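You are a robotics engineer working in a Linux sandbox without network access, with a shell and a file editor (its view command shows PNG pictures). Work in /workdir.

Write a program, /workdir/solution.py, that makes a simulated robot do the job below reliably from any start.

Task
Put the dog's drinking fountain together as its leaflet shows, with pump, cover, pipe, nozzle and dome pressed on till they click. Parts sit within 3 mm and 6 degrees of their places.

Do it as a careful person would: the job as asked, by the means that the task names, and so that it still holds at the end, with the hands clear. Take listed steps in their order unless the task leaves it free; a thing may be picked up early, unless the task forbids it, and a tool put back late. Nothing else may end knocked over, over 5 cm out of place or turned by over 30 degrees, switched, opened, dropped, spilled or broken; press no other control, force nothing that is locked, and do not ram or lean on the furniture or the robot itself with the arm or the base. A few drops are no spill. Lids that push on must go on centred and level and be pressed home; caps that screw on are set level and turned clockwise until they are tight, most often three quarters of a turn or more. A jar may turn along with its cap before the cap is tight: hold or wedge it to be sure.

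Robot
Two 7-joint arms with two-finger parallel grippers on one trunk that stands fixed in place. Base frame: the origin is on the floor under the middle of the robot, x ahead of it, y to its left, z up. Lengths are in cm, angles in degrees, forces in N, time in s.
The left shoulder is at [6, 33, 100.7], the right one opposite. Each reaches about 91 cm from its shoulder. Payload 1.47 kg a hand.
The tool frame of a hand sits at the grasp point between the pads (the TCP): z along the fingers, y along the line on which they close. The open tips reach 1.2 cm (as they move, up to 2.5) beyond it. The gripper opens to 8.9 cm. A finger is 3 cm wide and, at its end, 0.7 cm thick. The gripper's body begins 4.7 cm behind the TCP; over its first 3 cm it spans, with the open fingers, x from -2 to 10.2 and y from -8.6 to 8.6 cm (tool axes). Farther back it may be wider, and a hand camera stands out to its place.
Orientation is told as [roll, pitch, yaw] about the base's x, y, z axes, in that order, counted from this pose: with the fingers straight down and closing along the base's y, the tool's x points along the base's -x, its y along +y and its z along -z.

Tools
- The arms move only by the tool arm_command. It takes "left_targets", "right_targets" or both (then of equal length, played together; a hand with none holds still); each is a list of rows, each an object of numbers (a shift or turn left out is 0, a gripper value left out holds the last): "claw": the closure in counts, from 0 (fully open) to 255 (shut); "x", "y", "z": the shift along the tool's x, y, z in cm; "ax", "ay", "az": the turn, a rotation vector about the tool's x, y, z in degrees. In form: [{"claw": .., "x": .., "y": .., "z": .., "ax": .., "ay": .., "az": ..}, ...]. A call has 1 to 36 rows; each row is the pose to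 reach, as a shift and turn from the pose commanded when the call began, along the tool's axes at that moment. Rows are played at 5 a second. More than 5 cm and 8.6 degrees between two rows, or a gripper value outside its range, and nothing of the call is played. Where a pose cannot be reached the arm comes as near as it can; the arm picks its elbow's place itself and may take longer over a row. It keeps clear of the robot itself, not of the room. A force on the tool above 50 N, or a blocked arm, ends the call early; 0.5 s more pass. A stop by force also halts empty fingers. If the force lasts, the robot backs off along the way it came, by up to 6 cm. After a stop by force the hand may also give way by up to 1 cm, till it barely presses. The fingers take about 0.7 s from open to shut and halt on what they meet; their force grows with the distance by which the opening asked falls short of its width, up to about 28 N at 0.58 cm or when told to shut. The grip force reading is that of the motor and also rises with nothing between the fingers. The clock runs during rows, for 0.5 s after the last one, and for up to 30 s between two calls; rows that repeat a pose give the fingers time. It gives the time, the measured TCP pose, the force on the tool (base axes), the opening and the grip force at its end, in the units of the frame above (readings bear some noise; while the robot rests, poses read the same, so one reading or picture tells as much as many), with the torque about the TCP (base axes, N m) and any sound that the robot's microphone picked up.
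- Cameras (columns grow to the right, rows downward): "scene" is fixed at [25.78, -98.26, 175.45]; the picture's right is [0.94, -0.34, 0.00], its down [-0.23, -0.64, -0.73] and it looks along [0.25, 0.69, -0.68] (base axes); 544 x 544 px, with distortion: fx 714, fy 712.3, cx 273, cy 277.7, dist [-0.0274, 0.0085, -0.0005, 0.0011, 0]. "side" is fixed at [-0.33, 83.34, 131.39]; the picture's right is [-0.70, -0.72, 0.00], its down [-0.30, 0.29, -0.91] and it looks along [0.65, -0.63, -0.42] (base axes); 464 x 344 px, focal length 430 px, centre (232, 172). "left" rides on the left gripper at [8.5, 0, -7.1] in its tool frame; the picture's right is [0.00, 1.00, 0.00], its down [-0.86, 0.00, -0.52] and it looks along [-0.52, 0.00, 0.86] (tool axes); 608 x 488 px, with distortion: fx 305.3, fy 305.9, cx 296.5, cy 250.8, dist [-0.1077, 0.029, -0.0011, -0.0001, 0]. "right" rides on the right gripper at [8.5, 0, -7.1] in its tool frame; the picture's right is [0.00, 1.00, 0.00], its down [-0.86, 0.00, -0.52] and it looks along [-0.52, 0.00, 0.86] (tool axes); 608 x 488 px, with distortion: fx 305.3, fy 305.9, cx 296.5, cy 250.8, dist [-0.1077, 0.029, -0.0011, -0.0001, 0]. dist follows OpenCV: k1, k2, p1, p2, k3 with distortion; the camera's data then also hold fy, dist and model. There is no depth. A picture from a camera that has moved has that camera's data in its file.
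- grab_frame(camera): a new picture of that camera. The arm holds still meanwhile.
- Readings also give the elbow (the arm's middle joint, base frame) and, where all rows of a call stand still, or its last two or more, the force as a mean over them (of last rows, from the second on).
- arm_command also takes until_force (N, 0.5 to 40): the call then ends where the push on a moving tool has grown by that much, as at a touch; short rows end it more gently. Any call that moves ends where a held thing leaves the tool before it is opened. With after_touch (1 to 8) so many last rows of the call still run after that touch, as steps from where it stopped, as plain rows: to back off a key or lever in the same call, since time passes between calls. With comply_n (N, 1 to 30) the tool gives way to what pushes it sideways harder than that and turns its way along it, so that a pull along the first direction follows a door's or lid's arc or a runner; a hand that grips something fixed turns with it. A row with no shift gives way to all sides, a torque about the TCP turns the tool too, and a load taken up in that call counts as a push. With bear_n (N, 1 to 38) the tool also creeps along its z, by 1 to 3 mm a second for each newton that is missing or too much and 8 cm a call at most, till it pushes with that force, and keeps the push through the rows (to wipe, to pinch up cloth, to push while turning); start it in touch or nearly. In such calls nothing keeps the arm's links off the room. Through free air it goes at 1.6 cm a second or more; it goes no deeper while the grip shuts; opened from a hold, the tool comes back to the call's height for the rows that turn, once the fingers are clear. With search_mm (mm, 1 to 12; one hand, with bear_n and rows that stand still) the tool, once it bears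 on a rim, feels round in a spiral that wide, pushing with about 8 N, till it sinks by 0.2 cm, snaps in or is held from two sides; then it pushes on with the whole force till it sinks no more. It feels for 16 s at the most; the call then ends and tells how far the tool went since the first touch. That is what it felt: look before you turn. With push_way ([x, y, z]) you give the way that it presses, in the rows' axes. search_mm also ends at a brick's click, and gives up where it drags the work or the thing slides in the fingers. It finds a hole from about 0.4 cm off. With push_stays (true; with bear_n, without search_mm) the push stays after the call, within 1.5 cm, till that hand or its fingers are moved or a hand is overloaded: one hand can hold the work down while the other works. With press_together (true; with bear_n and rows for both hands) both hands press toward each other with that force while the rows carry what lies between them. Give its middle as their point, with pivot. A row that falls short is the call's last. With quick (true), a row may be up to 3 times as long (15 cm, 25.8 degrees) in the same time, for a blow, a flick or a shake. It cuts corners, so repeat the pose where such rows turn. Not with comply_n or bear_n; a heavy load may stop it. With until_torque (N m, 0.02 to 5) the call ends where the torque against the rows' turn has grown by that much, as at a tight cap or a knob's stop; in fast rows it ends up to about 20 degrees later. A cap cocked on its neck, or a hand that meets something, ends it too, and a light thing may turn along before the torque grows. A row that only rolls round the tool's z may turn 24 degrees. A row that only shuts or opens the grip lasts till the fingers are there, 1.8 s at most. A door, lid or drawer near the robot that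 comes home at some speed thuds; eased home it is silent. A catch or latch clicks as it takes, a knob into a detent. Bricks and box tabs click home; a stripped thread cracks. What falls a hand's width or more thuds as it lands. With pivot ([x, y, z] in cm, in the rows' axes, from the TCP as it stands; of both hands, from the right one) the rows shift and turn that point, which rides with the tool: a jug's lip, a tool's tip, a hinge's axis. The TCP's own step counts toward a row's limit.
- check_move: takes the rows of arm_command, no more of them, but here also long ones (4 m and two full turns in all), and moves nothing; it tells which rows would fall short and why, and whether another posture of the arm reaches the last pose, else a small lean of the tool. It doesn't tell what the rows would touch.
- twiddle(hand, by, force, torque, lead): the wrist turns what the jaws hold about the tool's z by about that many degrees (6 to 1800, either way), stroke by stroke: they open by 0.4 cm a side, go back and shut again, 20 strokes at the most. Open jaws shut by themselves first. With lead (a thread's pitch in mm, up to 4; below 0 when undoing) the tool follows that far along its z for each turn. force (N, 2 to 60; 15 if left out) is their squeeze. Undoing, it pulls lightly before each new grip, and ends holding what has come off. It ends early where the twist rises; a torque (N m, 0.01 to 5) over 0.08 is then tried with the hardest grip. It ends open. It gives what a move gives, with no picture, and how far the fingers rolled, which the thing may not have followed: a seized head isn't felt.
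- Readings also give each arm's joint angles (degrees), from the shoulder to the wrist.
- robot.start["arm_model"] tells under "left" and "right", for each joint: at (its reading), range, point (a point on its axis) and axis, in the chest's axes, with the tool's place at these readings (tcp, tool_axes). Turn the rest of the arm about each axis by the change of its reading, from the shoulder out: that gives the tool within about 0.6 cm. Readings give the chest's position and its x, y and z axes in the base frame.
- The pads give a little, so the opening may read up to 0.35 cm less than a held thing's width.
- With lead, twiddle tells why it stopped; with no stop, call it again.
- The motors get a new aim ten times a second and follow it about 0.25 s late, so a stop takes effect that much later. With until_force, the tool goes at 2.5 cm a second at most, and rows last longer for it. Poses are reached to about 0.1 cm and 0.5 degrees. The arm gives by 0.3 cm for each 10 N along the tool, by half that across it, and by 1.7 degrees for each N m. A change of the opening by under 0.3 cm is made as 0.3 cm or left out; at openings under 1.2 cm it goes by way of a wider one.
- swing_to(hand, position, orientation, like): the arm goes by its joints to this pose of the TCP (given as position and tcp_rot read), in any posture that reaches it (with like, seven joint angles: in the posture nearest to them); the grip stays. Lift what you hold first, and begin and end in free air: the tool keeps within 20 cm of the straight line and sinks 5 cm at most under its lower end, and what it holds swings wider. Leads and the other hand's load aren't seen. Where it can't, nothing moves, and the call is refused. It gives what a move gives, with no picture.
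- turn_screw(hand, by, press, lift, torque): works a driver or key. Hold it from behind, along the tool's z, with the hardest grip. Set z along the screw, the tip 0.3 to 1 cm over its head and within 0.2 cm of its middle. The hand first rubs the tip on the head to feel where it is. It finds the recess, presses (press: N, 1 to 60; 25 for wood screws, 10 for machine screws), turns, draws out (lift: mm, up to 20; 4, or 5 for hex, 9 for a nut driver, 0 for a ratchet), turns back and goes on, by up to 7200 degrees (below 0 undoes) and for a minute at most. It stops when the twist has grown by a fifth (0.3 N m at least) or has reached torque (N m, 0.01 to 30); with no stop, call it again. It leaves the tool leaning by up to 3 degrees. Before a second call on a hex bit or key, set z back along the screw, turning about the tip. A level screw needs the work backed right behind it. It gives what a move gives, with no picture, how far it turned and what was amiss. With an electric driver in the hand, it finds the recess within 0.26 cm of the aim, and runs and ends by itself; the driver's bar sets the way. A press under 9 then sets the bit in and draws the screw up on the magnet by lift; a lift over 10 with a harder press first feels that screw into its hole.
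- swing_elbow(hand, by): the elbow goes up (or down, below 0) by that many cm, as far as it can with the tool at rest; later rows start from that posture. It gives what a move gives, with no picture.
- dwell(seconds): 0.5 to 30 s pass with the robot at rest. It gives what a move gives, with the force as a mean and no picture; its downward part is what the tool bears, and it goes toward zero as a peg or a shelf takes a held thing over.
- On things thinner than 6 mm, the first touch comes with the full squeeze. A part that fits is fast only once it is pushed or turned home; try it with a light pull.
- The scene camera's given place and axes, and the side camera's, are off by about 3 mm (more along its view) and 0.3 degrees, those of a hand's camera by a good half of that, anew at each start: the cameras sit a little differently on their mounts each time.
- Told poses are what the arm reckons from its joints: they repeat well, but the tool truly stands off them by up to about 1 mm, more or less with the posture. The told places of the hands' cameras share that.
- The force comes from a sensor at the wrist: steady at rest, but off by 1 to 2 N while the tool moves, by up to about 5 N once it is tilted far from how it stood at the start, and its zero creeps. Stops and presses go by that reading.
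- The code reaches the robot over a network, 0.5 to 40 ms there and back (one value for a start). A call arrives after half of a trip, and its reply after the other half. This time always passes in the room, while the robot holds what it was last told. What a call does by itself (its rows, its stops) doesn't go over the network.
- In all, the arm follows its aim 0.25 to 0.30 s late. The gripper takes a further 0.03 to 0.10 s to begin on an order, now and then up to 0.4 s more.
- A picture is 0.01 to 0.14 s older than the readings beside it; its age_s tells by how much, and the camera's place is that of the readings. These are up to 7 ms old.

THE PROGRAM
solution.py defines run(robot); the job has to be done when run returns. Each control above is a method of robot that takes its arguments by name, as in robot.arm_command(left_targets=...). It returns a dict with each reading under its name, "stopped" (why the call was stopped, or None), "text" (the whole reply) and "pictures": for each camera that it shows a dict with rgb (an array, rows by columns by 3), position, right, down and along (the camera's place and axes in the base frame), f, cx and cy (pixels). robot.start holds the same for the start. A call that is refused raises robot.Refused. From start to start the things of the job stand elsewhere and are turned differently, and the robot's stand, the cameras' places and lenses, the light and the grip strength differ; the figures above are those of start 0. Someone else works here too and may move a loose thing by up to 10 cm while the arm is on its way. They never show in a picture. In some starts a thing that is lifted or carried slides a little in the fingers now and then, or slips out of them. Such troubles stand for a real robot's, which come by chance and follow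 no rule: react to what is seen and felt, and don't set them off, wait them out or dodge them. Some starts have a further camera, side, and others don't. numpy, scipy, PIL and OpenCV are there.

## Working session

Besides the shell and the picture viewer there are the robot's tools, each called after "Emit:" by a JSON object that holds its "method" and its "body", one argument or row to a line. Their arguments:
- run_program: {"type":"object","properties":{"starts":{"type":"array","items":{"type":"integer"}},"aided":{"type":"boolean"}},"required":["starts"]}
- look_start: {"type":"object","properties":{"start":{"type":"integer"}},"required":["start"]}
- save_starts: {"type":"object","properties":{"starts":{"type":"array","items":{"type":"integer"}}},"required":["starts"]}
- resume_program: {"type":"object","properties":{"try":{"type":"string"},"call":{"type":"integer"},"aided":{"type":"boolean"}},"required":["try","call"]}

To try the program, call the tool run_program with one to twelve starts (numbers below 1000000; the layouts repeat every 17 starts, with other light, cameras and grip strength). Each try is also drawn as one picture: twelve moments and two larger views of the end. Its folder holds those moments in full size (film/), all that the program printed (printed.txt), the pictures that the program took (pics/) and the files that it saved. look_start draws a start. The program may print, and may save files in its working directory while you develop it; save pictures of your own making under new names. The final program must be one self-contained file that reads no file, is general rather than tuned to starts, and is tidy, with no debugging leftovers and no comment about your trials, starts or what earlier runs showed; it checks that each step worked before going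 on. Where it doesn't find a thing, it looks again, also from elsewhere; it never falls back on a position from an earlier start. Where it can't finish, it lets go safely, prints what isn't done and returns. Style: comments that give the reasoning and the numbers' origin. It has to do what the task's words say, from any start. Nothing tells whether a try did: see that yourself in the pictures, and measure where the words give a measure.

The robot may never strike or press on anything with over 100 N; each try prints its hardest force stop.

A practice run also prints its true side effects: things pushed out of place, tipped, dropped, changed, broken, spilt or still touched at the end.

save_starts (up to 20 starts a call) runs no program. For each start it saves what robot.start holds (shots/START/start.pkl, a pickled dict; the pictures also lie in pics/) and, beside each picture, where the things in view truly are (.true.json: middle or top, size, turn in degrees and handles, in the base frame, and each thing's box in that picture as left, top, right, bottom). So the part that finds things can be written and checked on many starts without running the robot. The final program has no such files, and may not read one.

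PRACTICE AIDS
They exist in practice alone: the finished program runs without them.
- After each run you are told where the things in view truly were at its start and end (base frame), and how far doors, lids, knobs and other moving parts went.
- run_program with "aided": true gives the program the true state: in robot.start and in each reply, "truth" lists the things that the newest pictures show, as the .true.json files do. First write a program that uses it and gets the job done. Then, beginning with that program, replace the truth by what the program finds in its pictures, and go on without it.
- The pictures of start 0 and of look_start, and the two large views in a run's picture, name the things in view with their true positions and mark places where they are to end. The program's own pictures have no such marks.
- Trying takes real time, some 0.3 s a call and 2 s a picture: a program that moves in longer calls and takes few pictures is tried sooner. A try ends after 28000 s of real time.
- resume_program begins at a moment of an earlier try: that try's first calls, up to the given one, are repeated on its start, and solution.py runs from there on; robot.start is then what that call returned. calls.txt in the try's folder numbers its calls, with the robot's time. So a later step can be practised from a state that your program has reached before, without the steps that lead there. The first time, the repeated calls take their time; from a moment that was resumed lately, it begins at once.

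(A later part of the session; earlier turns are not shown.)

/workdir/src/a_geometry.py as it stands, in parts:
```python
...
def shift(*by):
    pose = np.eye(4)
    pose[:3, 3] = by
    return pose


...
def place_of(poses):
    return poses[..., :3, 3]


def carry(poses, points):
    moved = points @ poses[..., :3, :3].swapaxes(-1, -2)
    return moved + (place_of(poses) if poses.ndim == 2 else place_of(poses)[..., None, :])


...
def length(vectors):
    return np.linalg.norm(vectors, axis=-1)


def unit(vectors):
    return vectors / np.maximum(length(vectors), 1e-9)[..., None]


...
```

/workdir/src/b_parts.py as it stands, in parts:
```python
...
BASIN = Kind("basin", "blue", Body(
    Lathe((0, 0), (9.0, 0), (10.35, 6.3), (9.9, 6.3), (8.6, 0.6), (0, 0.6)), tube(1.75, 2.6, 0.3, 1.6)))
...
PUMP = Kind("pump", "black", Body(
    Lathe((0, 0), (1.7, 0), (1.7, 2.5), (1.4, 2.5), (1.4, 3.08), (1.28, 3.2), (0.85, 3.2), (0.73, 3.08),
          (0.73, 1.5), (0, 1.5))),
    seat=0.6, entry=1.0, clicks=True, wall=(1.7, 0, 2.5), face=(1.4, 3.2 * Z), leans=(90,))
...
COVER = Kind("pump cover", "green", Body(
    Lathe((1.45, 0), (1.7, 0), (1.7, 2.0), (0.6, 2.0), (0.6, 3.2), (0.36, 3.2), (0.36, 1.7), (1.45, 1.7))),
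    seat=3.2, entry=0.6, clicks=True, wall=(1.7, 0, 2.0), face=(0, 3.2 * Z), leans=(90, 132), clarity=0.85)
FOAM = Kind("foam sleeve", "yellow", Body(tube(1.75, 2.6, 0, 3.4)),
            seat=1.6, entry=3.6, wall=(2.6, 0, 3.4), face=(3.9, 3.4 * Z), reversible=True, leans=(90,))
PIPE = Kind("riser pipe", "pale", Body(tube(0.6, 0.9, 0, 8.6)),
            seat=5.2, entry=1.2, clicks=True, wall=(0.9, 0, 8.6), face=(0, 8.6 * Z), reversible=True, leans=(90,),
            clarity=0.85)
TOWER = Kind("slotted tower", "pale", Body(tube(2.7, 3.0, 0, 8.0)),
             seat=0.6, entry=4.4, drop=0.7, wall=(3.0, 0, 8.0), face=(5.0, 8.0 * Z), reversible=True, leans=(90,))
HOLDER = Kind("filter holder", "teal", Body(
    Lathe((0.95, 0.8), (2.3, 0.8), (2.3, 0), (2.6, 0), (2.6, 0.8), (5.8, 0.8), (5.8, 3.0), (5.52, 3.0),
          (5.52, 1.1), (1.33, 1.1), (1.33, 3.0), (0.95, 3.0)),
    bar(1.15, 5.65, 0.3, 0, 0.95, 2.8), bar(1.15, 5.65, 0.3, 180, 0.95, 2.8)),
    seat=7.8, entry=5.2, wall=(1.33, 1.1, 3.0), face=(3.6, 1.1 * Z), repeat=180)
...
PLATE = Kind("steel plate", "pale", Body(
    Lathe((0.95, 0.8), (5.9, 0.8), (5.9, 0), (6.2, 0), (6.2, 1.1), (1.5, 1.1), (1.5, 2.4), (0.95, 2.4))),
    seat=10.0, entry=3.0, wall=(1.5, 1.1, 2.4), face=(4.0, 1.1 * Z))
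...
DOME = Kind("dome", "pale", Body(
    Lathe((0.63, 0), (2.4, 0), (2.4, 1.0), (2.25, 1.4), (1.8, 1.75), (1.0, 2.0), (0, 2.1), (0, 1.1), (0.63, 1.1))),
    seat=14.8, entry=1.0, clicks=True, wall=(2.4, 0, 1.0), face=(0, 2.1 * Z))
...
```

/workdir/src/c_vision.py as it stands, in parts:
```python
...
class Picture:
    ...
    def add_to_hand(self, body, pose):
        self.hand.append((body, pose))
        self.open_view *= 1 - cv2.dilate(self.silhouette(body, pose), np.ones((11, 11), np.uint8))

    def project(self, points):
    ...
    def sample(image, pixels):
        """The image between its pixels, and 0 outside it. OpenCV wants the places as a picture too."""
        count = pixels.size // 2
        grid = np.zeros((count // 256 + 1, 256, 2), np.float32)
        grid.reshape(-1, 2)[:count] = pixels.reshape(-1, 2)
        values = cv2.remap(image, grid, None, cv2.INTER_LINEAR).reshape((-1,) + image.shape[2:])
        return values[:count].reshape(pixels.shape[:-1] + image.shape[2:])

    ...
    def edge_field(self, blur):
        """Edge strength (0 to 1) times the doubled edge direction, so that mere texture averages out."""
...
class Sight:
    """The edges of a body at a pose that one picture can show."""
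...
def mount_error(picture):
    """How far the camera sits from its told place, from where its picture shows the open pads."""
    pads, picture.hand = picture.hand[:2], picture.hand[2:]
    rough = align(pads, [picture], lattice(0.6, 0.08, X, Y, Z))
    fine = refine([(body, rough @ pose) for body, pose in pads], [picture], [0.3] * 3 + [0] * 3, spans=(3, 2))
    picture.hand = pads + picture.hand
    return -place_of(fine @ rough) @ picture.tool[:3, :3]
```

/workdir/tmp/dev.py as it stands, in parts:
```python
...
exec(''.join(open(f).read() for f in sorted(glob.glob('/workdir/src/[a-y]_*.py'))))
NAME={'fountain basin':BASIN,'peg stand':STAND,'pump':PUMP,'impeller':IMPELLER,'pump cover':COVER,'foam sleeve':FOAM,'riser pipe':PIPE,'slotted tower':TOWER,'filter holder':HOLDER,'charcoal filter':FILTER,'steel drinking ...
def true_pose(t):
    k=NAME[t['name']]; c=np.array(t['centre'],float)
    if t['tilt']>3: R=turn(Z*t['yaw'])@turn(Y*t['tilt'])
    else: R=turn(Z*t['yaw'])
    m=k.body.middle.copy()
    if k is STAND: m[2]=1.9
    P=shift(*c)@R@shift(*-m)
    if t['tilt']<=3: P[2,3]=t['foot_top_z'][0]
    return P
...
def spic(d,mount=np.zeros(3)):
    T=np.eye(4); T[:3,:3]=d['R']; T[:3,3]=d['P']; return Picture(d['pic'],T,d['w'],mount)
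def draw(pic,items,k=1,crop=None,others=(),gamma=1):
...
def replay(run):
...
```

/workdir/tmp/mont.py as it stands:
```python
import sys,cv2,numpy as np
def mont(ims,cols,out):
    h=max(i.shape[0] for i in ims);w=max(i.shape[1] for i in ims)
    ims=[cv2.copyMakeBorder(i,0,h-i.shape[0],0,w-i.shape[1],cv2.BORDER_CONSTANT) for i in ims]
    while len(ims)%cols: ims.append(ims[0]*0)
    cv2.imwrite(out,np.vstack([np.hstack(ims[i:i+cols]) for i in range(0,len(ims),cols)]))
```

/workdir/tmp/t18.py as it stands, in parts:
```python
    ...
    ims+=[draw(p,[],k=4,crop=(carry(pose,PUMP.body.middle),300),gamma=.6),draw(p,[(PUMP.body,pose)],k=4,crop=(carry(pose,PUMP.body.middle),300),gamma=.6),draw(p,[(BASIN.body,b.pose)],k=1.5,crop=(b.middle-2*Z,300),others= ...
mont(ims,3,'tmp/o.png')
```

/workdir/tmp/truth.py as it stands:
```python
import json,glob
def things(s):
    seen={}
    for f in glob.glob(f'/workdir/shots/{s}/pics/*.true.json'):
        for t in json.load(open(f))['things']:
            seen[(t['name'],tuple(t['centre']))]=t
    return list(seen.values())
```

```bash
cd /workdir; grep -v '^\.\.\.' runs/012_start8/printed.txt | sed -n '20,175p' | cut -c1-170
```

```text
  search impeller: none cpu7
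 pic7 left t71 [62.1  24.7  89.97] tilt39 az0 w8.88
  search impeller: 0.58 [69.19 24.87 75.25] lean0 e[-0.01  0.07 -0.05] a0.0
   lower free=True off[ 0.05 -0.05  0.04] q[ 24.  59.  33.  70. -38.  45.  19.]
   sink free=False off[ 0.04 -0.01  2.67]
  FEEL 0.17 clicked=[False, False] t85
ROUTE pump right [ 55.75 -28.    77.96] tilt0 az-0 -> seat
 pic8 right t97 [ 55.76 -28.02  86.22] tilt0 az0 w8.88
  confirm pump True 0.72 [ 55.7  -28.03  75.77] lean0 e[-0.1   0.07  0.17] a0.0
   lower free=True off[ 0.02 -0.   -0.01] q[ -2.  19.   8. 121.  -5.  40.   9.]
 pic9 right t101 [ 55.72 -28.03  80.61] tilt0 az-0 w4.87
  confirm pump True 0.60 [ 55.72 -28.03  75.77] lean0 e[-0.08  0.07  0.17] a0.0
   lower free=True off[ 0.02  0.01 -0.01] q[ -2.  22.   8. 122.  -5.  36.   9.]
   grip 0.0 -> 3.39 27.6N F[0.  0.3 0. ]
 pic10 right t108 [62.98 -3.59 85.78] tilt0 az30 w3.39
  hold 0.52 d[-0.02 -0.02  0.03] r[-0.13 -2.41  0.01] e[-0.07  0.05  0.2 ] a3.1
  stack True 0.41 [66.1  -1.5  77.32] e[-0.1   0.2   0.22] a0.0 top e[-0.1   0.2   0.22] a0.0
   lower free=True off[-0.08  0.02 -0.02] q[ 18.  50.  15.  71. -14.  58.   4.]
 pic11 right t112 [65.91 -1.58 80.82] tilt2 az30 w3.39
  hold 0.53 d[-0.    0.04 -0.  ] r[-0.08 -0.1  -0.  ] e[-0.06  0.07  0.15] a2.2
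  stack True 0.39 [66.08 -1.51 77.32] e[-0.12  0.19  0.22] a0.0 top e[-0.12  0.19  0.22] a0.0
   sink free=False off[-0.02 -0.04  0.94]
     nudge [65.94 -1.7  79.35] F[ 0.4 -1.9  2.4]
     nudge [65.86 -1.77 78.85] F[ 2.3 -0.5 -0.4]
     nudge [65.87 -1.75 78.81] F[ 3.3 -1.1  3.9]
     nudge [65.88 -1.77 78.8 ] F[ 2.  -0.8  5.1]
     nudge [65.9  -1.75 78.76] F[ 0.8 -1.3  7.1]
     nudge [65.91 -1.75 78.81] F[ 0.9 -0.8  1.5]
   lower free=True off[-0.01  0.03  0.01] q[ 19.  53.  14.  64. -13.  64.   4.]
   sink free=False off[-0.    0.06  0.81]
     nudge [66.05 -1.48 80.47] F[-0.5 -0.3  6.3]
     nudge [66.02 -1.49 80.47] F[ 0.9  0.3 10.6]
     nudge [66.02 -1.49 80.46] F[ 0.2  0.2 15.1]
     nudge [66.01 -1.5  80.44] F[-0.6 -0.4 20.3]
  !! t134 right heard=snap stopped=None [66.03 -1.51 80.38] tilt2 az30 w1.43
     nudge [66.03 -1.51 80.38] F[-0.2 -1.  23.9]
     nudge [66.04 -1.5  80.38] F[-0.2 -0.3  0.8]
  FEEL -0.08 clicked=[False, True] t136
ROUTE impeller left [69.19 24.87 78.01] tilt0 az-9 -> seat
 pic12 left t149 [69.21 24.98 87.44] tilt0 az-9 w8.79
  confirm impeller True 0.68 [69.3  24.9  75.42] lean0 e[0.1  0.1  0.12] a0.0
   lower free=True off[ 0.01 -0.02  0.01] q[-10.  45.  23.  82. -20.  56.  10.]
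 pic13 left t154 [69.31 24.88 80.11] tilt0 az-8 w3.67
  confirm impeller True 0.57 [69.31 24.86 75.42] lean0 e[0.11 0.06 0.12] a0.0
   lower free=True off[0.02 0.   0.02] q[ -9.  48.  22.  81. -20.  55.  12.]
   grip 0.0 -> 2.21 27.3N F[-0.2 -0.1 -0.1]
 pic14 left t161 [63.1  -0.67 85.73] tilt0 az-15 w2.21
  hold 0.52 d[-0.04 -0.02 -0.01] r[ 0.53 -1.61  0.16] e[0.1  0.03 0.14] a2.4
  stack True 0.41 [66.67 -1.8  77.32] e[ 0.47 -0.1   0.22] a0.0 top e[ 0.47 -0.09  0.17] a0.0
   lower free=True off[0.06 0.07 0.06] q[ 17.  57.  25.  57. -22.  68.  24.]
 pic15 left t164 [66.67 -1.69 83.07] tilt2 az-15 w2.21
  hold 0.52 d[ 0.06 -0.01  0.03] r[-0.01  0.8   0.25] e[ 0.16 -0.03  0.15] a1.3
  stack True 0.38 [66.68 -1.8  77.32] e[ 0.48 -0.1   0.22] a0.0 top e[ 0.48 -0.1   0.17] a0.0
   sink free=False off[ 0.07 -0.03  1.69]
     nudge [66.63 -1.8  81.83] F[ 1.2 -0.2  4.4]
     nudge [66.6  -1.8  81.81] F[ 0.9 -0.5  5.6]
     nudge [66.59 -1.8  81.81] F[ 0.5 -0.3  6.8]
     nudge [66.47 -1.83 81.83] F[ 0.3 -0.2  0.7]
   sink free=False off[-0.04  0.04  1.69]
     nudge [66.78 -1.75 81.83] F[-0.1 -0.3  4. ]
     nudge [66.77 -1.75 81.83] F[ 0.1 -0.4  6.2]
     nudge [66.77 -1.75 81.83] F[-0.4 -0.2  7.5]
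     nudge [66.77 -1.75 81.83] F[-0.1 -0.1  0.4]
   sink free=False off[0.07 0.01 1.67]
     nudge [66.64 -1.55 81.81] F[ 1.  -0.9  4.6]
     nudge [66.66 -1.56 81.81] F[-0.7  0.2  5.9]
     nudge [66.64 -1.56 81.81] F[ 0.5 -0.6  6.8]
     nudge [66.63 -1.54 81.81] F[-0.6 -0.1  0.2]
   sink free=False off[-0.01  0.01  1.63]
     nudge [66.32 -1.74 81.69] F[-2.7  1.2  4.1]
     nudge [66.24 -1.7  81.27] F[-0.3  0.  -0.4]
     nudge [66.17 -1.66 80.88] F[ 2.4 -1.6 -1.2]
     nudge [66.16 -1.62 80.54] F[ 3.7 -2.3  0.7]
     nudge [66.17 -1.63 80.34] F[ 2.7 -2.   3. ]
     nudge [66.17 -1.64 80.33] F[ 1.1 -1.   5.6]
     nudge [66.17 -1.64 80.33] F[ 0.2 -0.5  7.1]
     nudge [66.19 -1.65 80.34] F[0.8 0.4 0.9]
   lower free=True off[-0.01  0.04  0.02] q[ 14.  53.  25.  68. -24.  56.  11.]
   sink free=False off[ 0.02 -0.02  1.09]
     nudge [67.3  -2.15 81.38] F[ 0.5 -0.6  3.1]
     nudge [67.29 -2.16 81.38] F[ 0.9 -0.7  5. ]
     nudge [67.29 -2.16 81.37] F[ 0.5 -0.6  6.1]
     nudge [67.28 -2.13 81.37] F[-0.2 -0.1  0.9]
  FEEL -0.02 clicked=[False, False] t208
ROUTE pump cover right [ 78.27 -18.51  77.16] tilt10 az15 -> seat
 pic16 right t223 [ 78.26 -18.52  87.53] tilt10 az15 w8.88
  confirm pump cover True 0.77 [ 78.83 -18.34  75.77] lean0 e[-0.07  0.06  0.17] a0.0
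   lower free=True off[ 0.01  0.01 -0.02] q[ 9. 59.  5. 56. -4. 55. -2.]
 pic17 right t227 [ 78.43 -18.44  80.75] tilt10 az15 w4.87
  confirm pump cover True 0.77 [ 78.88 -18.32  75.77] lean0 e[-0.02  0.08  0.17] a0.0
   lower free=True off[ 0.03 -0.02  0.02] q[ 8. 62.  5. 57. -4. 51. -2.]
   grip 0.0 -> 3.36 27.8N F[-0.3  0.5  0.5]
 pic18 right t235 [63.05 -3.86 84.92] tilt10 az30 w3.36
  hold 0.64 d[-0.1   0.   -0.03] r[-0.16 -2.17 -0.03] e[-0.02  0.04  0.13] a1.8
  stack True 0.42 [66.06 -1.67 77.32] e[-0.14  0.03  0.22] a0.0 top e[-0.04  0.03  0.12] a0.0
   lower free=True off[ 0.06 -0.01 -0.06] q[20. 41.  9. 88. -8. 40.  2.]
 pic19 right t238 [65.74 -1.91 82.09] tilt12 az30 w3.36
  hold 0.63 d[-0.01 -0.01 -0.  ] r[-0.02 -0.13 -0.  ] e[0.01 0.13 0.22] a1.9
  stack True 0.39 [65.9  -1.5  77.32] e[-0.3   0.2   0.22] a0.0 top e[-0.2   0.2   0.12] a0.0
   sink free=False off[ 0.08 -0.04  0.57]
     nudge [65.6  -1.8  80.81] F[-0.2 -0.8  4.6]
     nudge [65.59 -1.8  80.8 ] F[ 0.1 -1.2  5.7]
     nudge [65.58 -1.81 80.8 ] F[ 1.  -0.3  6.5]
     nudge [65.56 -1.81 80.84] F[ 1.5 -0.7  1.1]
   sink free=False off[ 0.   -0.01  0.58]
     nudge [65.71 -1.77 80.79] F[-0.8 -0.6  4.3]
     nudge [65.71 -1.82 80.75] F[-1.7 -1.   6.2]
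     nudge [65.64 -1.89 80.48] F[1.9 0.1 2.6]
     nudge [65.65 -1.87 80.47] F[ 0.8 -0.7  6. ]
     nudge [65.65 -1.87 80.47] F[ 1.2 -0.1  6.9]
     nudge [65.67 -1.88 80.49] F[0.6 0.4 0.8]
   lower free=True off[-0.05  0.1  -0.03] q[22. 50.  9. 65. -7. 65.  1.]
   sink free=False off[0.1  0.03 0.65]
     nudge [65.81 -1.52 82.99] F[0.4 0.  4.6]
     nudge [65.83 -1.52 82.98] F[-0.7 -0.3 10.2]
     nudge [65.8  -1.53 82.97] F[ 0.2  0.6 14.3]
     nudge [65.79 -1.53 82.95] F[-0.5  0.  19.7]
  !! t264 right heard=snap stopped=None [65.83 -1.52 82.86] tilt2 az30 w0.0
     nudge [65.83 -1.52 82.86] F[ 1.1  0.2 23.1]
     nudge [65.8  -1.53 82.89] F[ 0.4 -0.5  2.4]
  FEEL -0.08 clicked=[False, True] t266
ROUTE foam sleeve right [ 62.3  -45.7   76.78] tilt0 az-15 -> seat
 pic20 right t275 [ 62.44 -45.77  87.56] tilt0 az-15 w8.79
  confirm foam sleeve True 0.68 [ 62.36 -45.69  75.87] lean0 e[-0.04  0.11  0.17] a0.0
   lower free=True off[-0.02 -0.04 -0.05] q[ -8.  32.  -6. 102.   4.  47.  -0.]
 pic21 right t280 [ 62.34 -45.73  80.42] tilt0 az-15 w6.72
  confirm foam sleeve True 0.54 [ 62.4  -45.7   75.87] lean0 e[0.   0.1  0.17] a0.0
   lower free=True off[-0.01  0.   -0.06] q[ -8.  36.  -5. 102.   4.  42.  -0.]
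 pic22 right t288 [61.87 -3.76 84.87] tilt0 az30 w4.96
  hold 0.36 d[-0.02  0.    0.02] r[-0.08 -1.71 -0.  ] e[-0.1   0.06  0.17] a1.7
  stack True 0.39 [66.17 -1.51 77.32] e[-0.03  0.19  0.22] a0.0 top e[-0.03  0.2   0.17] a0.0
   lower free=True off[0.04 0.01 0.08] q[22. 49.  9. 68. -8. 62.  1.]
 pic23 right t291 [66.16 -1.53 83.35] tilt2 az30 w4.96
  hold 0.36 d[0.   0.07 0.01] r[-0.53 -0.23 -0.01] e[-0.05 -0.04  0.15] a2.0
  stack True 0.37 [65.99 -1.58 77.32] e[-0.21  0.12  0.22] a0.0 top e[-0.2   0.12  0.17] a0.0
  !! t294 right heard=None stopped=stopped in row 5 (right hand): the held thing left the tool; the commanded pose is now the measured one [65.94 -1.74 81.18] tilt2 az30 
The foam sleeve: stopped in row 5 (right hand): the held thing left the tool; the commanded pose is now the measured one.
 pic24 right t298 [58.82 -1.87 87.68] tilt39 az-0 w8.85
  search foam sleeve: none
 pic25 right t303 [ 55.32 -45.59  87.46] tilt39 az0 w8.85
  search foam sleeve: none
 pic26 left t311 [46.82 49.99 91.91] tilt39 az0 w8.85
  search foam sleeve: none
 pic27 left t314 [64.99 49.98 88.62] tilt39 az-0 w8.85
  search foam sleeve: none
 pic28 left t317 [46.71 30.02 87.49] tilt39 az0 w8.85
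  search foam sleeve: none
 pic29 left t319 [64.92 29.9  87.33] tilt39 az-0 w8.85
  search foam sleeve: none
 pic30 left t322 [46.79 10.08 87.44] tilt39 az-0 w8.85
  search foam sleeve: none
 pic31 left t325 [64.85  9.96 87.26] tilt39 az-0 w8.85
  search foam sleeve: none
 pic32 right t335 [ 47.   -10.15  89.72] tilt39 az-0 w8.85
  search foam sleeve: none
 pic33 right t339 [64.86 -9.95 88.07] tilt39 az0 w8.85
```

```bash
cd /workdir; cat > tmp/t19.py <<'E'
from dev import *
get=replay('012_start8'); ims=[]
for n in map(int,sys.argv[1:]):
    p,sc,load,T=get(n); t=[t for t in T if t['name']=='fountain basin'][0]
    d=np.r_[t['centre'][:2],74]-place_of(sc.stack[0].pose)
    B=[(th.kind.body,shift(*d)@th.pose) for th in sc.stack]
    H=[(load.kind.body,p.tool@load.pose)] if load else []
    im=draw(p,[],k=1.5,gamma=.7)
    for k in range(len(B)):
        s=Sight(p,*B[k],B[:k]+B[k+1:]+H)
        for (u,v),w in zip(p.project(carry(B[k][1],s.points)),s.weights): cv2.circle(im,(int((u+.5)*1.5*16-8),int((v+.5)*1.5*16-8)),12,(0,0,255) if w==1 else (255,0,255),-1,cv2.LINE_AA,4)
    ims.append(im)
mont(ims,2,'tmp/o.png')
E
python3 tmp/t19.py 14 15 19 23
```

```text
(no output)
```

View /workdir/tmp/o.png

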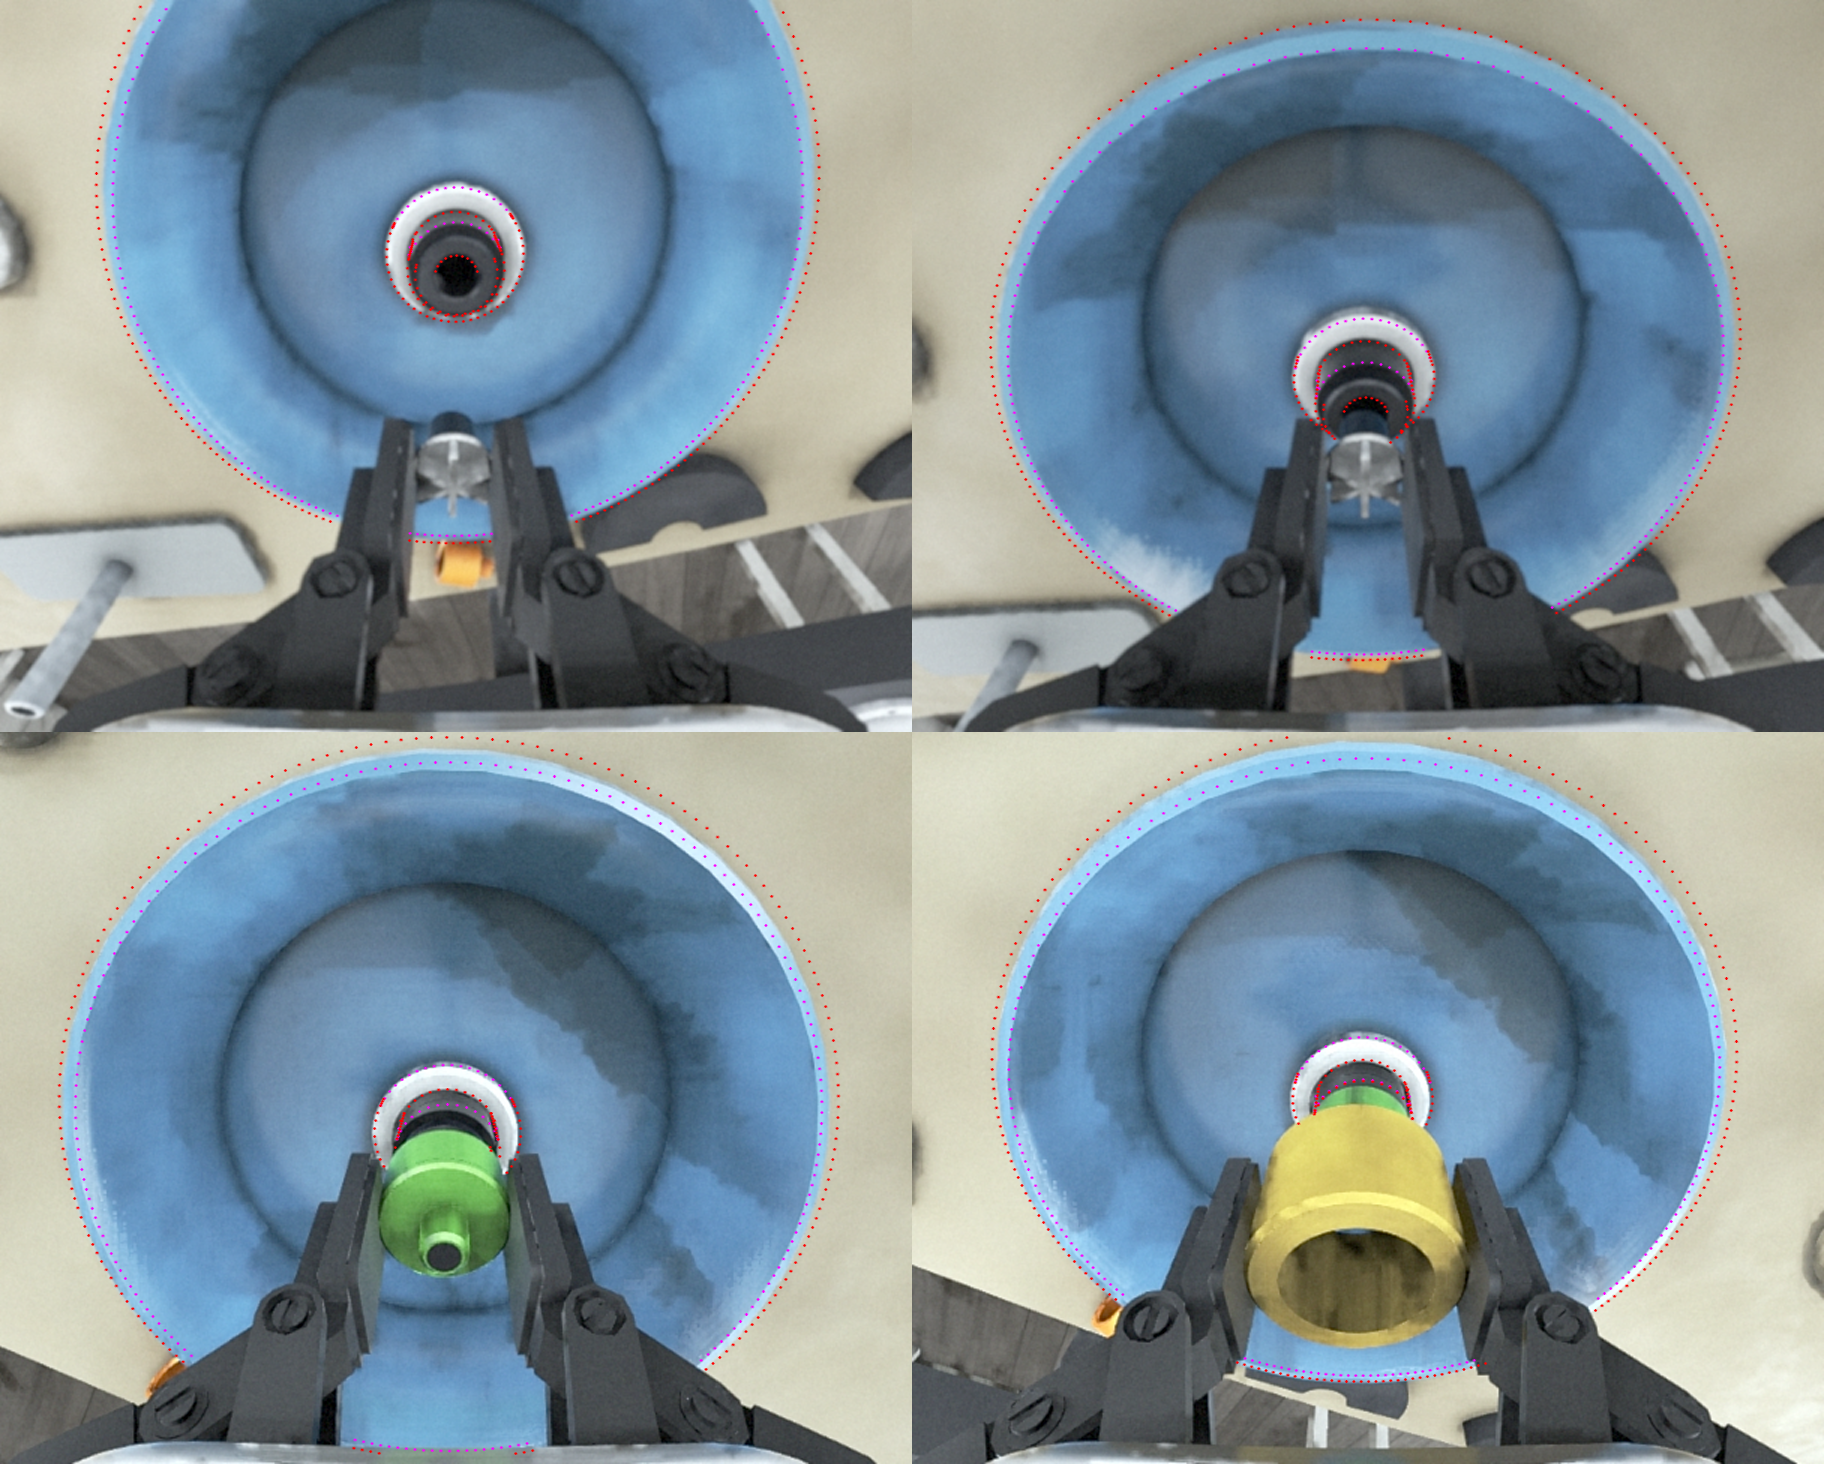

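```bash
cd /workdir; cat > tmp/data.py <<'E'
from dev import *
def all_pictures(runs=()):
    "yields (picture, truth, tag)"
    for s in (1,2,3,4,5,6,7,9,10,11,12,13):
        D=pickle.load(open(f'/workdir/runs/010_start{s}/shots.pkl','rb'))
        for h in ('left','right'):
            m=np.median([mount_error(spic(d)) for d in D if d['hand']==h and d['tag']=='survey'],0)
            for d in D:
                if d['hand']==h and d['tag']!='survey': yield spic(d,m),d['truth'],f'{s}{d["tag"]}'
    for r,last in runs:
        get=replay(r)
        for n in range(7,min(last,len(get.L))+1):
            p,sc,load,T=get(n)
            if load: p.add_to_hand(load.kind.body,p.tool@load.pose)
            yield p,T,f'{r}/{n}'
E
cat > tmp/tomo.py <<'E'
from data import *
WIN={'basin rim':(BASIN,9.4,10.8,5.5,6.9),'basin floor':(BASIN,7.9,9.3,-.2,1.2),'socket':(BASIN,1.3,3.0,.2,2.1)}
for k in (PUMP,COVER,FOAM,DOME,PLATE,HOLDER): WIN[k.name]=(k,0.1,k.body.radius+.4,-.3,k.body.height+.4)
WIN['tower']=(TOWER,2.2,3.5,7.2,8.5); WIN['pipe']=(PIPE,.2,1.3,8,9.1)
acc={n:[0,0] for n in WIN}; A=np.arange(40)*2*np.pi/40
for p,T,tag in all_pictures([('012_start8',22)]):
    F=p.edge_field(0.6)*p.open_view[...,None]
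    for n,(k,r0,r1,z0,z1) in WIN.items():
        for t in T:
            if NAME.get(t['name']) is not k or t['tilt']>1 or t['foot_top_z'][0]>74.9: continue
            c=np.r_[t['centre'][:2],t['foot_top_z'][0]]
            if length(c-p.eye)>32: continue
            r,z=np.meshgrid(np.arange(r0,r1,.025),np.arange(z0,z1,.025)); P=c+np.stack([r[...,None]*np.cos(A),r[...,None]*np.sin(A),z[...,None]+0*A],-1)
            px=p.project(P); d=unit(p.project(P+.01*np.stack([-np.sin(A),np.cos(A),0*A],-1))-px); u,v=d[...,1],-d[...,0]
            acc[n][0]+=(p.sample(F,px)*np.stack([u*u-v*v,2*u*v],-1)).sum((-1,-2)); acc[n][1]+=p.sample(p.open_view,px).sum(-1)
ims=[]
for n,(k,r0,r1,z0,z1) in WIN.items():
    m=acc[n][0]/np.maximum(acc[n][1],1); pk=np.argwhere((m==ndimage.maximum_filter(m,5))&(m>.17))
    print(n,int(np.max(acc[n][1])/40),' '.join(f'({r0+.025*b:.2f},{z0+.025*a:.2f})={m[a,b]:.2f}' for a,b in sorted(pk,key=lambda q:-m[tuple(q)])[:10]))
    s=560/max(m.shape); im=cv2.applyColorMap(cv2.resize(np.clip(m*400,0,255).astype(np.uint8),None,fx=s,fy=s,interpolation=cv2.INTER_CUBIC),cv2.COLORMAP_INFERNO)
    for so in k.body.solids:
        if isinstance(so,Lathe): cv2.polylines(im,[(((so.outline.corners-[r0,z0])/.025+.5)*s).astype(np.int32)],True,(0,255,0))
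    im=np.ascontiguousarray(im[::-1]); cv2.putText(im,n,(5,18),0,.6,(255,255,255)); ims.append(cv2.copyMakeBorder(im,0,max(0,560-im.shape[0]),0,max(0,560-im.shape[1]),0)[:560,:560])
mont(ims,4,'tmp/o.png')
E
time python3 tmp/tomo.py
```

```text
basin rim 18 (10.20,6.33)=0.60 (10.38,6.03)=0.60 (10.08,6.50)=0.56 (9.88,6.33)=0.43 (9.65,5.95)=0.19 (9.58,5.75)=0.19 (9.47,5.50)=0.18
basin floor 22 (8.25,0.68)=0.45 (8.88,-0.20)=0.44 (8.43,0.33)=0.44 (8.70,-0.20)=0.44 (8.55,1.18)=0.42
socket 21 (2.62,1.38)=0.72 (1.73,1.43)=0.68 (2.88,1.75)=0.58 (2.98,1.30)=0.55 (1.30,0.93)=0.48 (1.30,1.20)=0.47 (1.38,1.43)=0.46
pump 31 (1.68,2.75)=0.63 (0.75,3.13)=0.58 (1.43,3.20)=0.57 (2.02,1.80)=0.46 (1.98,1.93)=0.45 (2.08,1.23)=0.45 (2.08,0.98)=0.45 (2.05,2.90)=0.34
pump cover 15 (0.38,3.20)=0.64 (1.70,1.95)=0.59 (2.08,1.25)=0.47 (1.05,2.53)=0.46 (2.08,0.50)=0.41
foam sleeve 15 (1.75,3.45)=0.74 (2.58,3.28)=0.60 (2.33,2.90)=0.42 (2.98,0.48)=0.37 (2.85,-0.02)=0.36 (2.98,1.82)=0.34 (2.98,2.40)=0.34 (2.98,1.38)=0.33
dome 9 (2.45,1.05)=0.75 (2.78,0.33)=0.59
steel plate 8 (6.20,0.95)=0.64 (6.60,0.35)=0.57 (6.60,0.57)=0.57 (0.95,2.50)=0.57 (6.55,0.08)=0.56 (1.73,1.32)=0.42 (1.38,2.23)=0.42 (1.88,1.65)=0.42 (1.50,2.40)=0.41 (1.28,2.73)=0.39
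filter holder 7 (0.93,3.00)=0.85 (5.45,2.95)=0.77 (1.33,2.95)=0.71 (5.80,2.93)=0.71 (5.67,2.68)=0.67 (1.23,2.70)=0.66 (5.75,0.70)=0.53 (5.88,0.98)=0.51 (5.95,0.33)=0.51 (6.03,2.33)=0.49
tower 9 (2.88,8.18)=0.58 (2.65,7.90)=0.53
pipe 10 (0.60,8.62)=0.77 (0.88,8.55)=0.49
real	0m50.015s
user	0m47.725s
sys	0m4.166s
```

View /workdir/tmp/o.png

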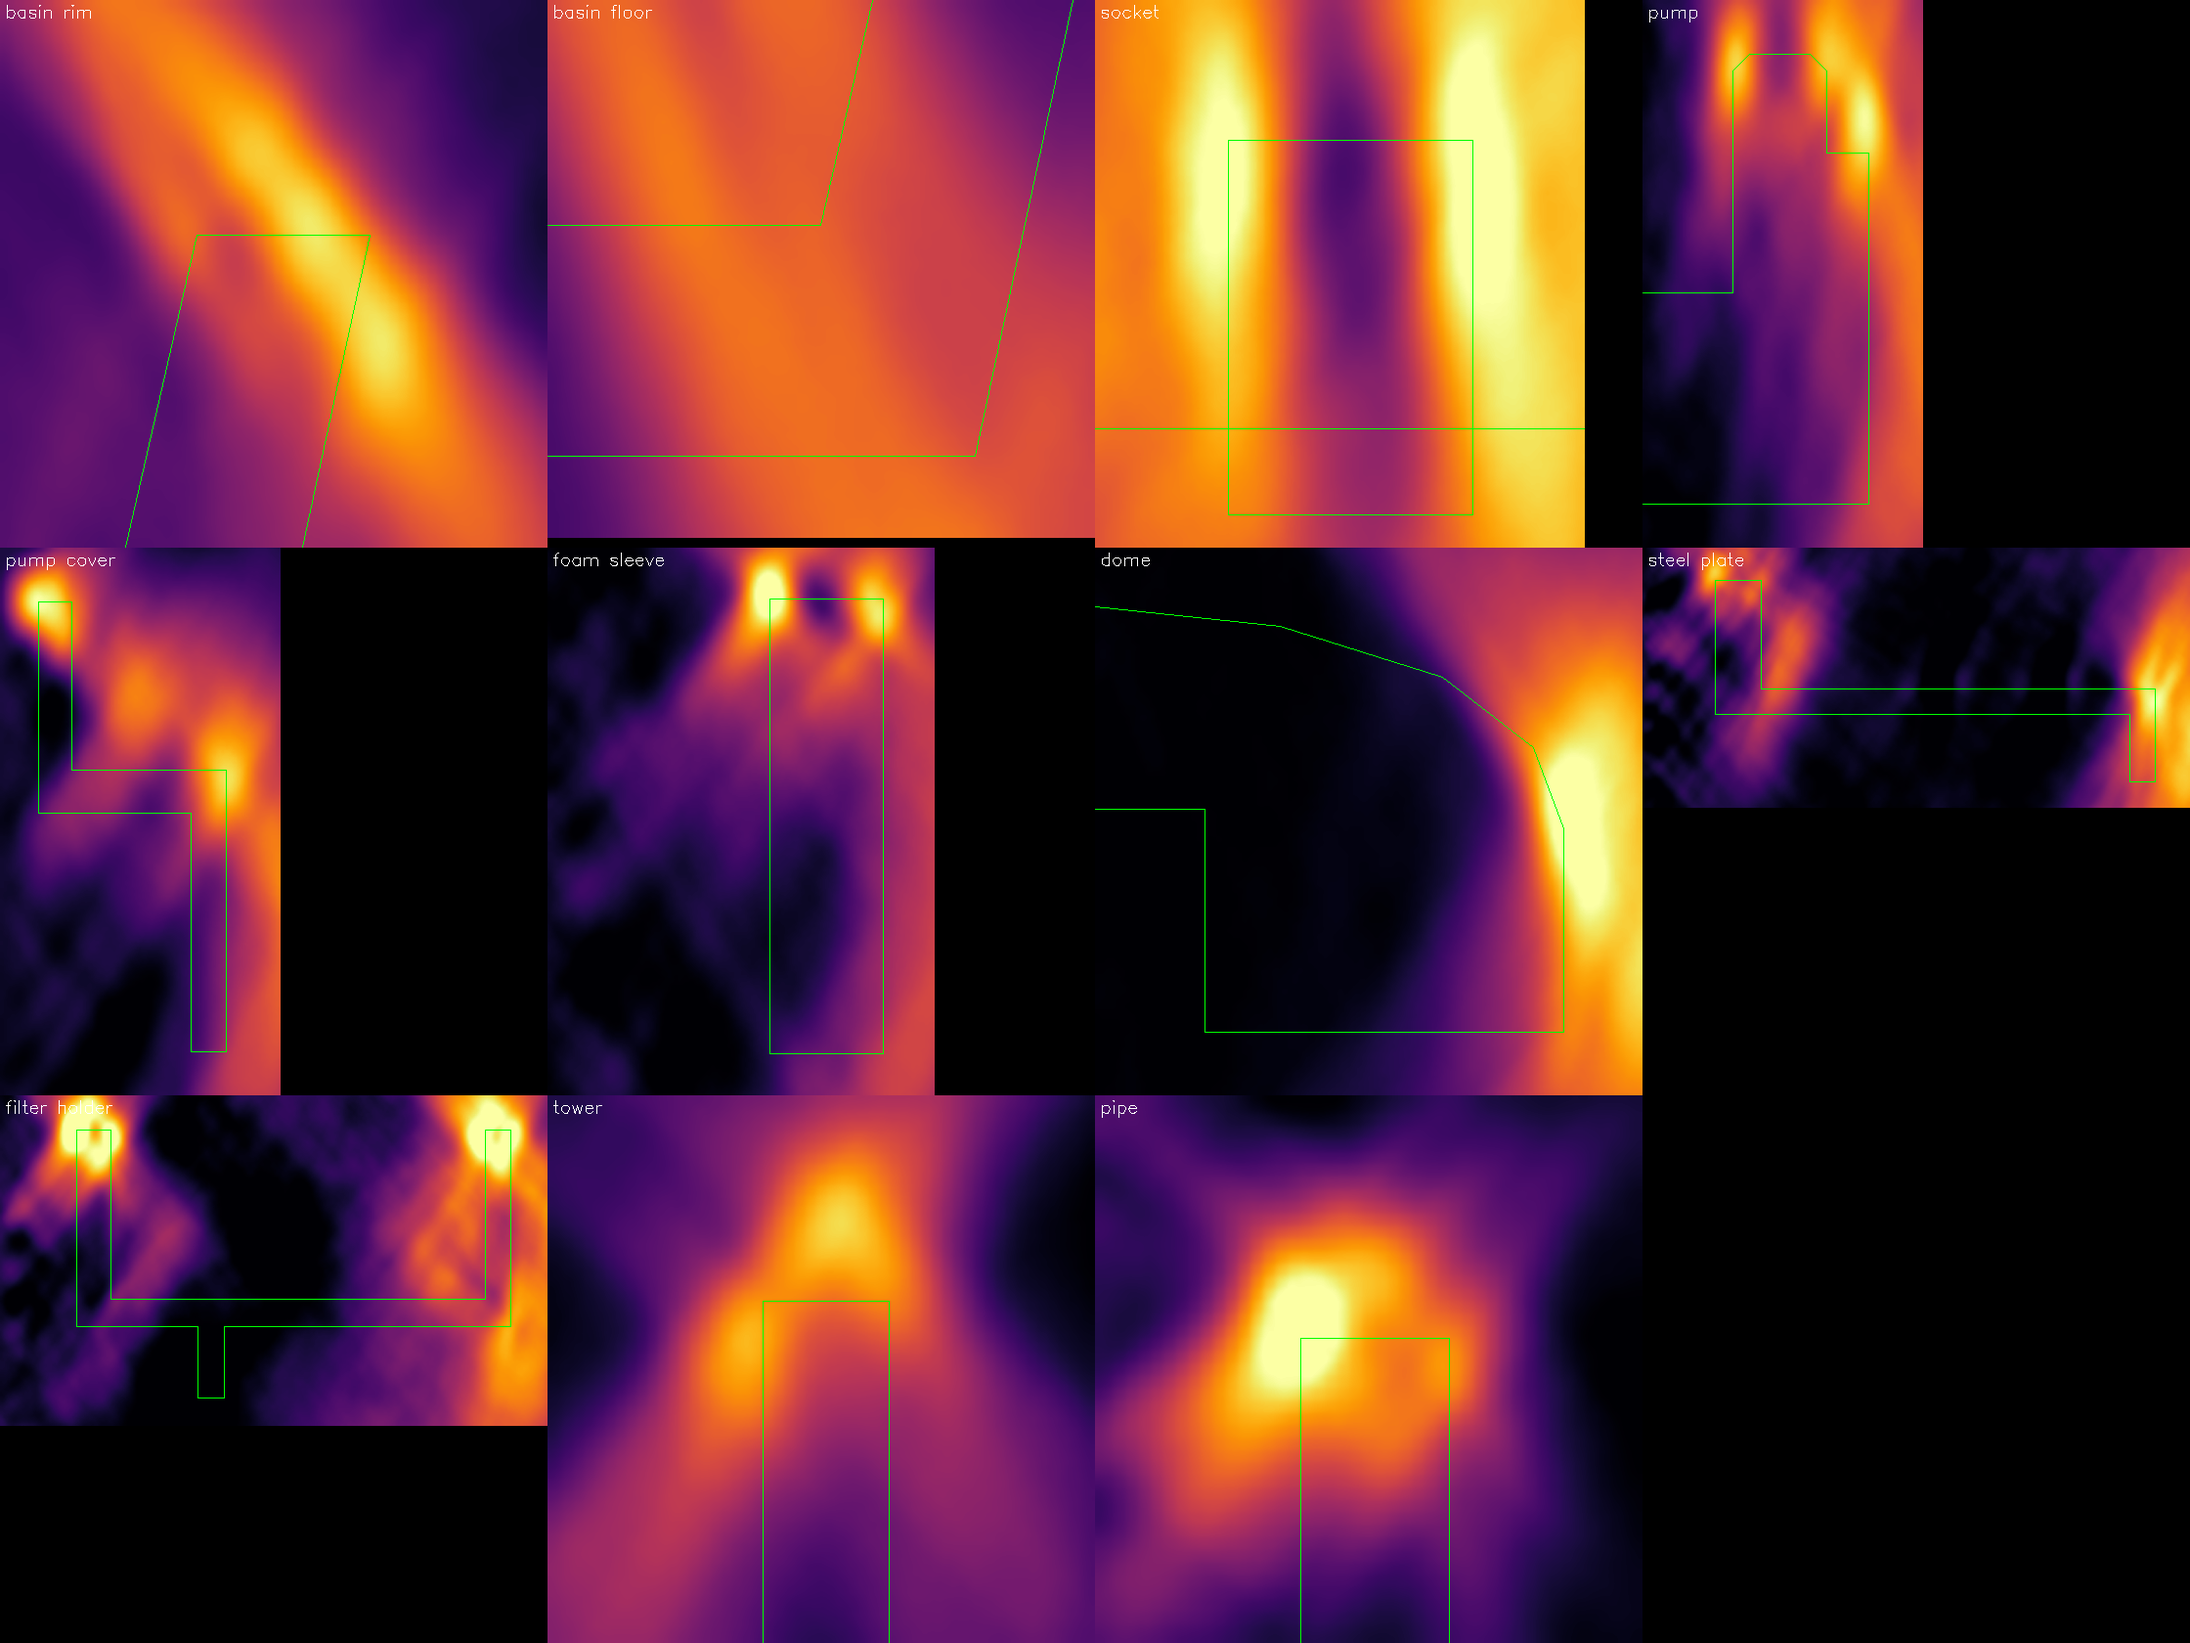

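```bash
cd /workdir; cat > tmp/t20.py <<'E'
from dev import *
F=sorted(glob.glob('runs/009_start8/pics/*_[lr]*.png'))[2:]+sorted(glob.glob('runs/007_start8/pics/*_[lr]*.png'))[2:]
ims=[]
for f in F:
    im=cv2.resize(cv2.imread(f)[100:488,100:500],None,fx=.5,fy=.5); cv2.putText(im,f[5:8]+' '+os.path.basename(f)[:5],(2,14),0,.5,(0,0,255),2); ims.append(im)
mont(ims,10,'tmp/o.png')
E
python3 tmp/t20.py
```

```text
(no output)
```

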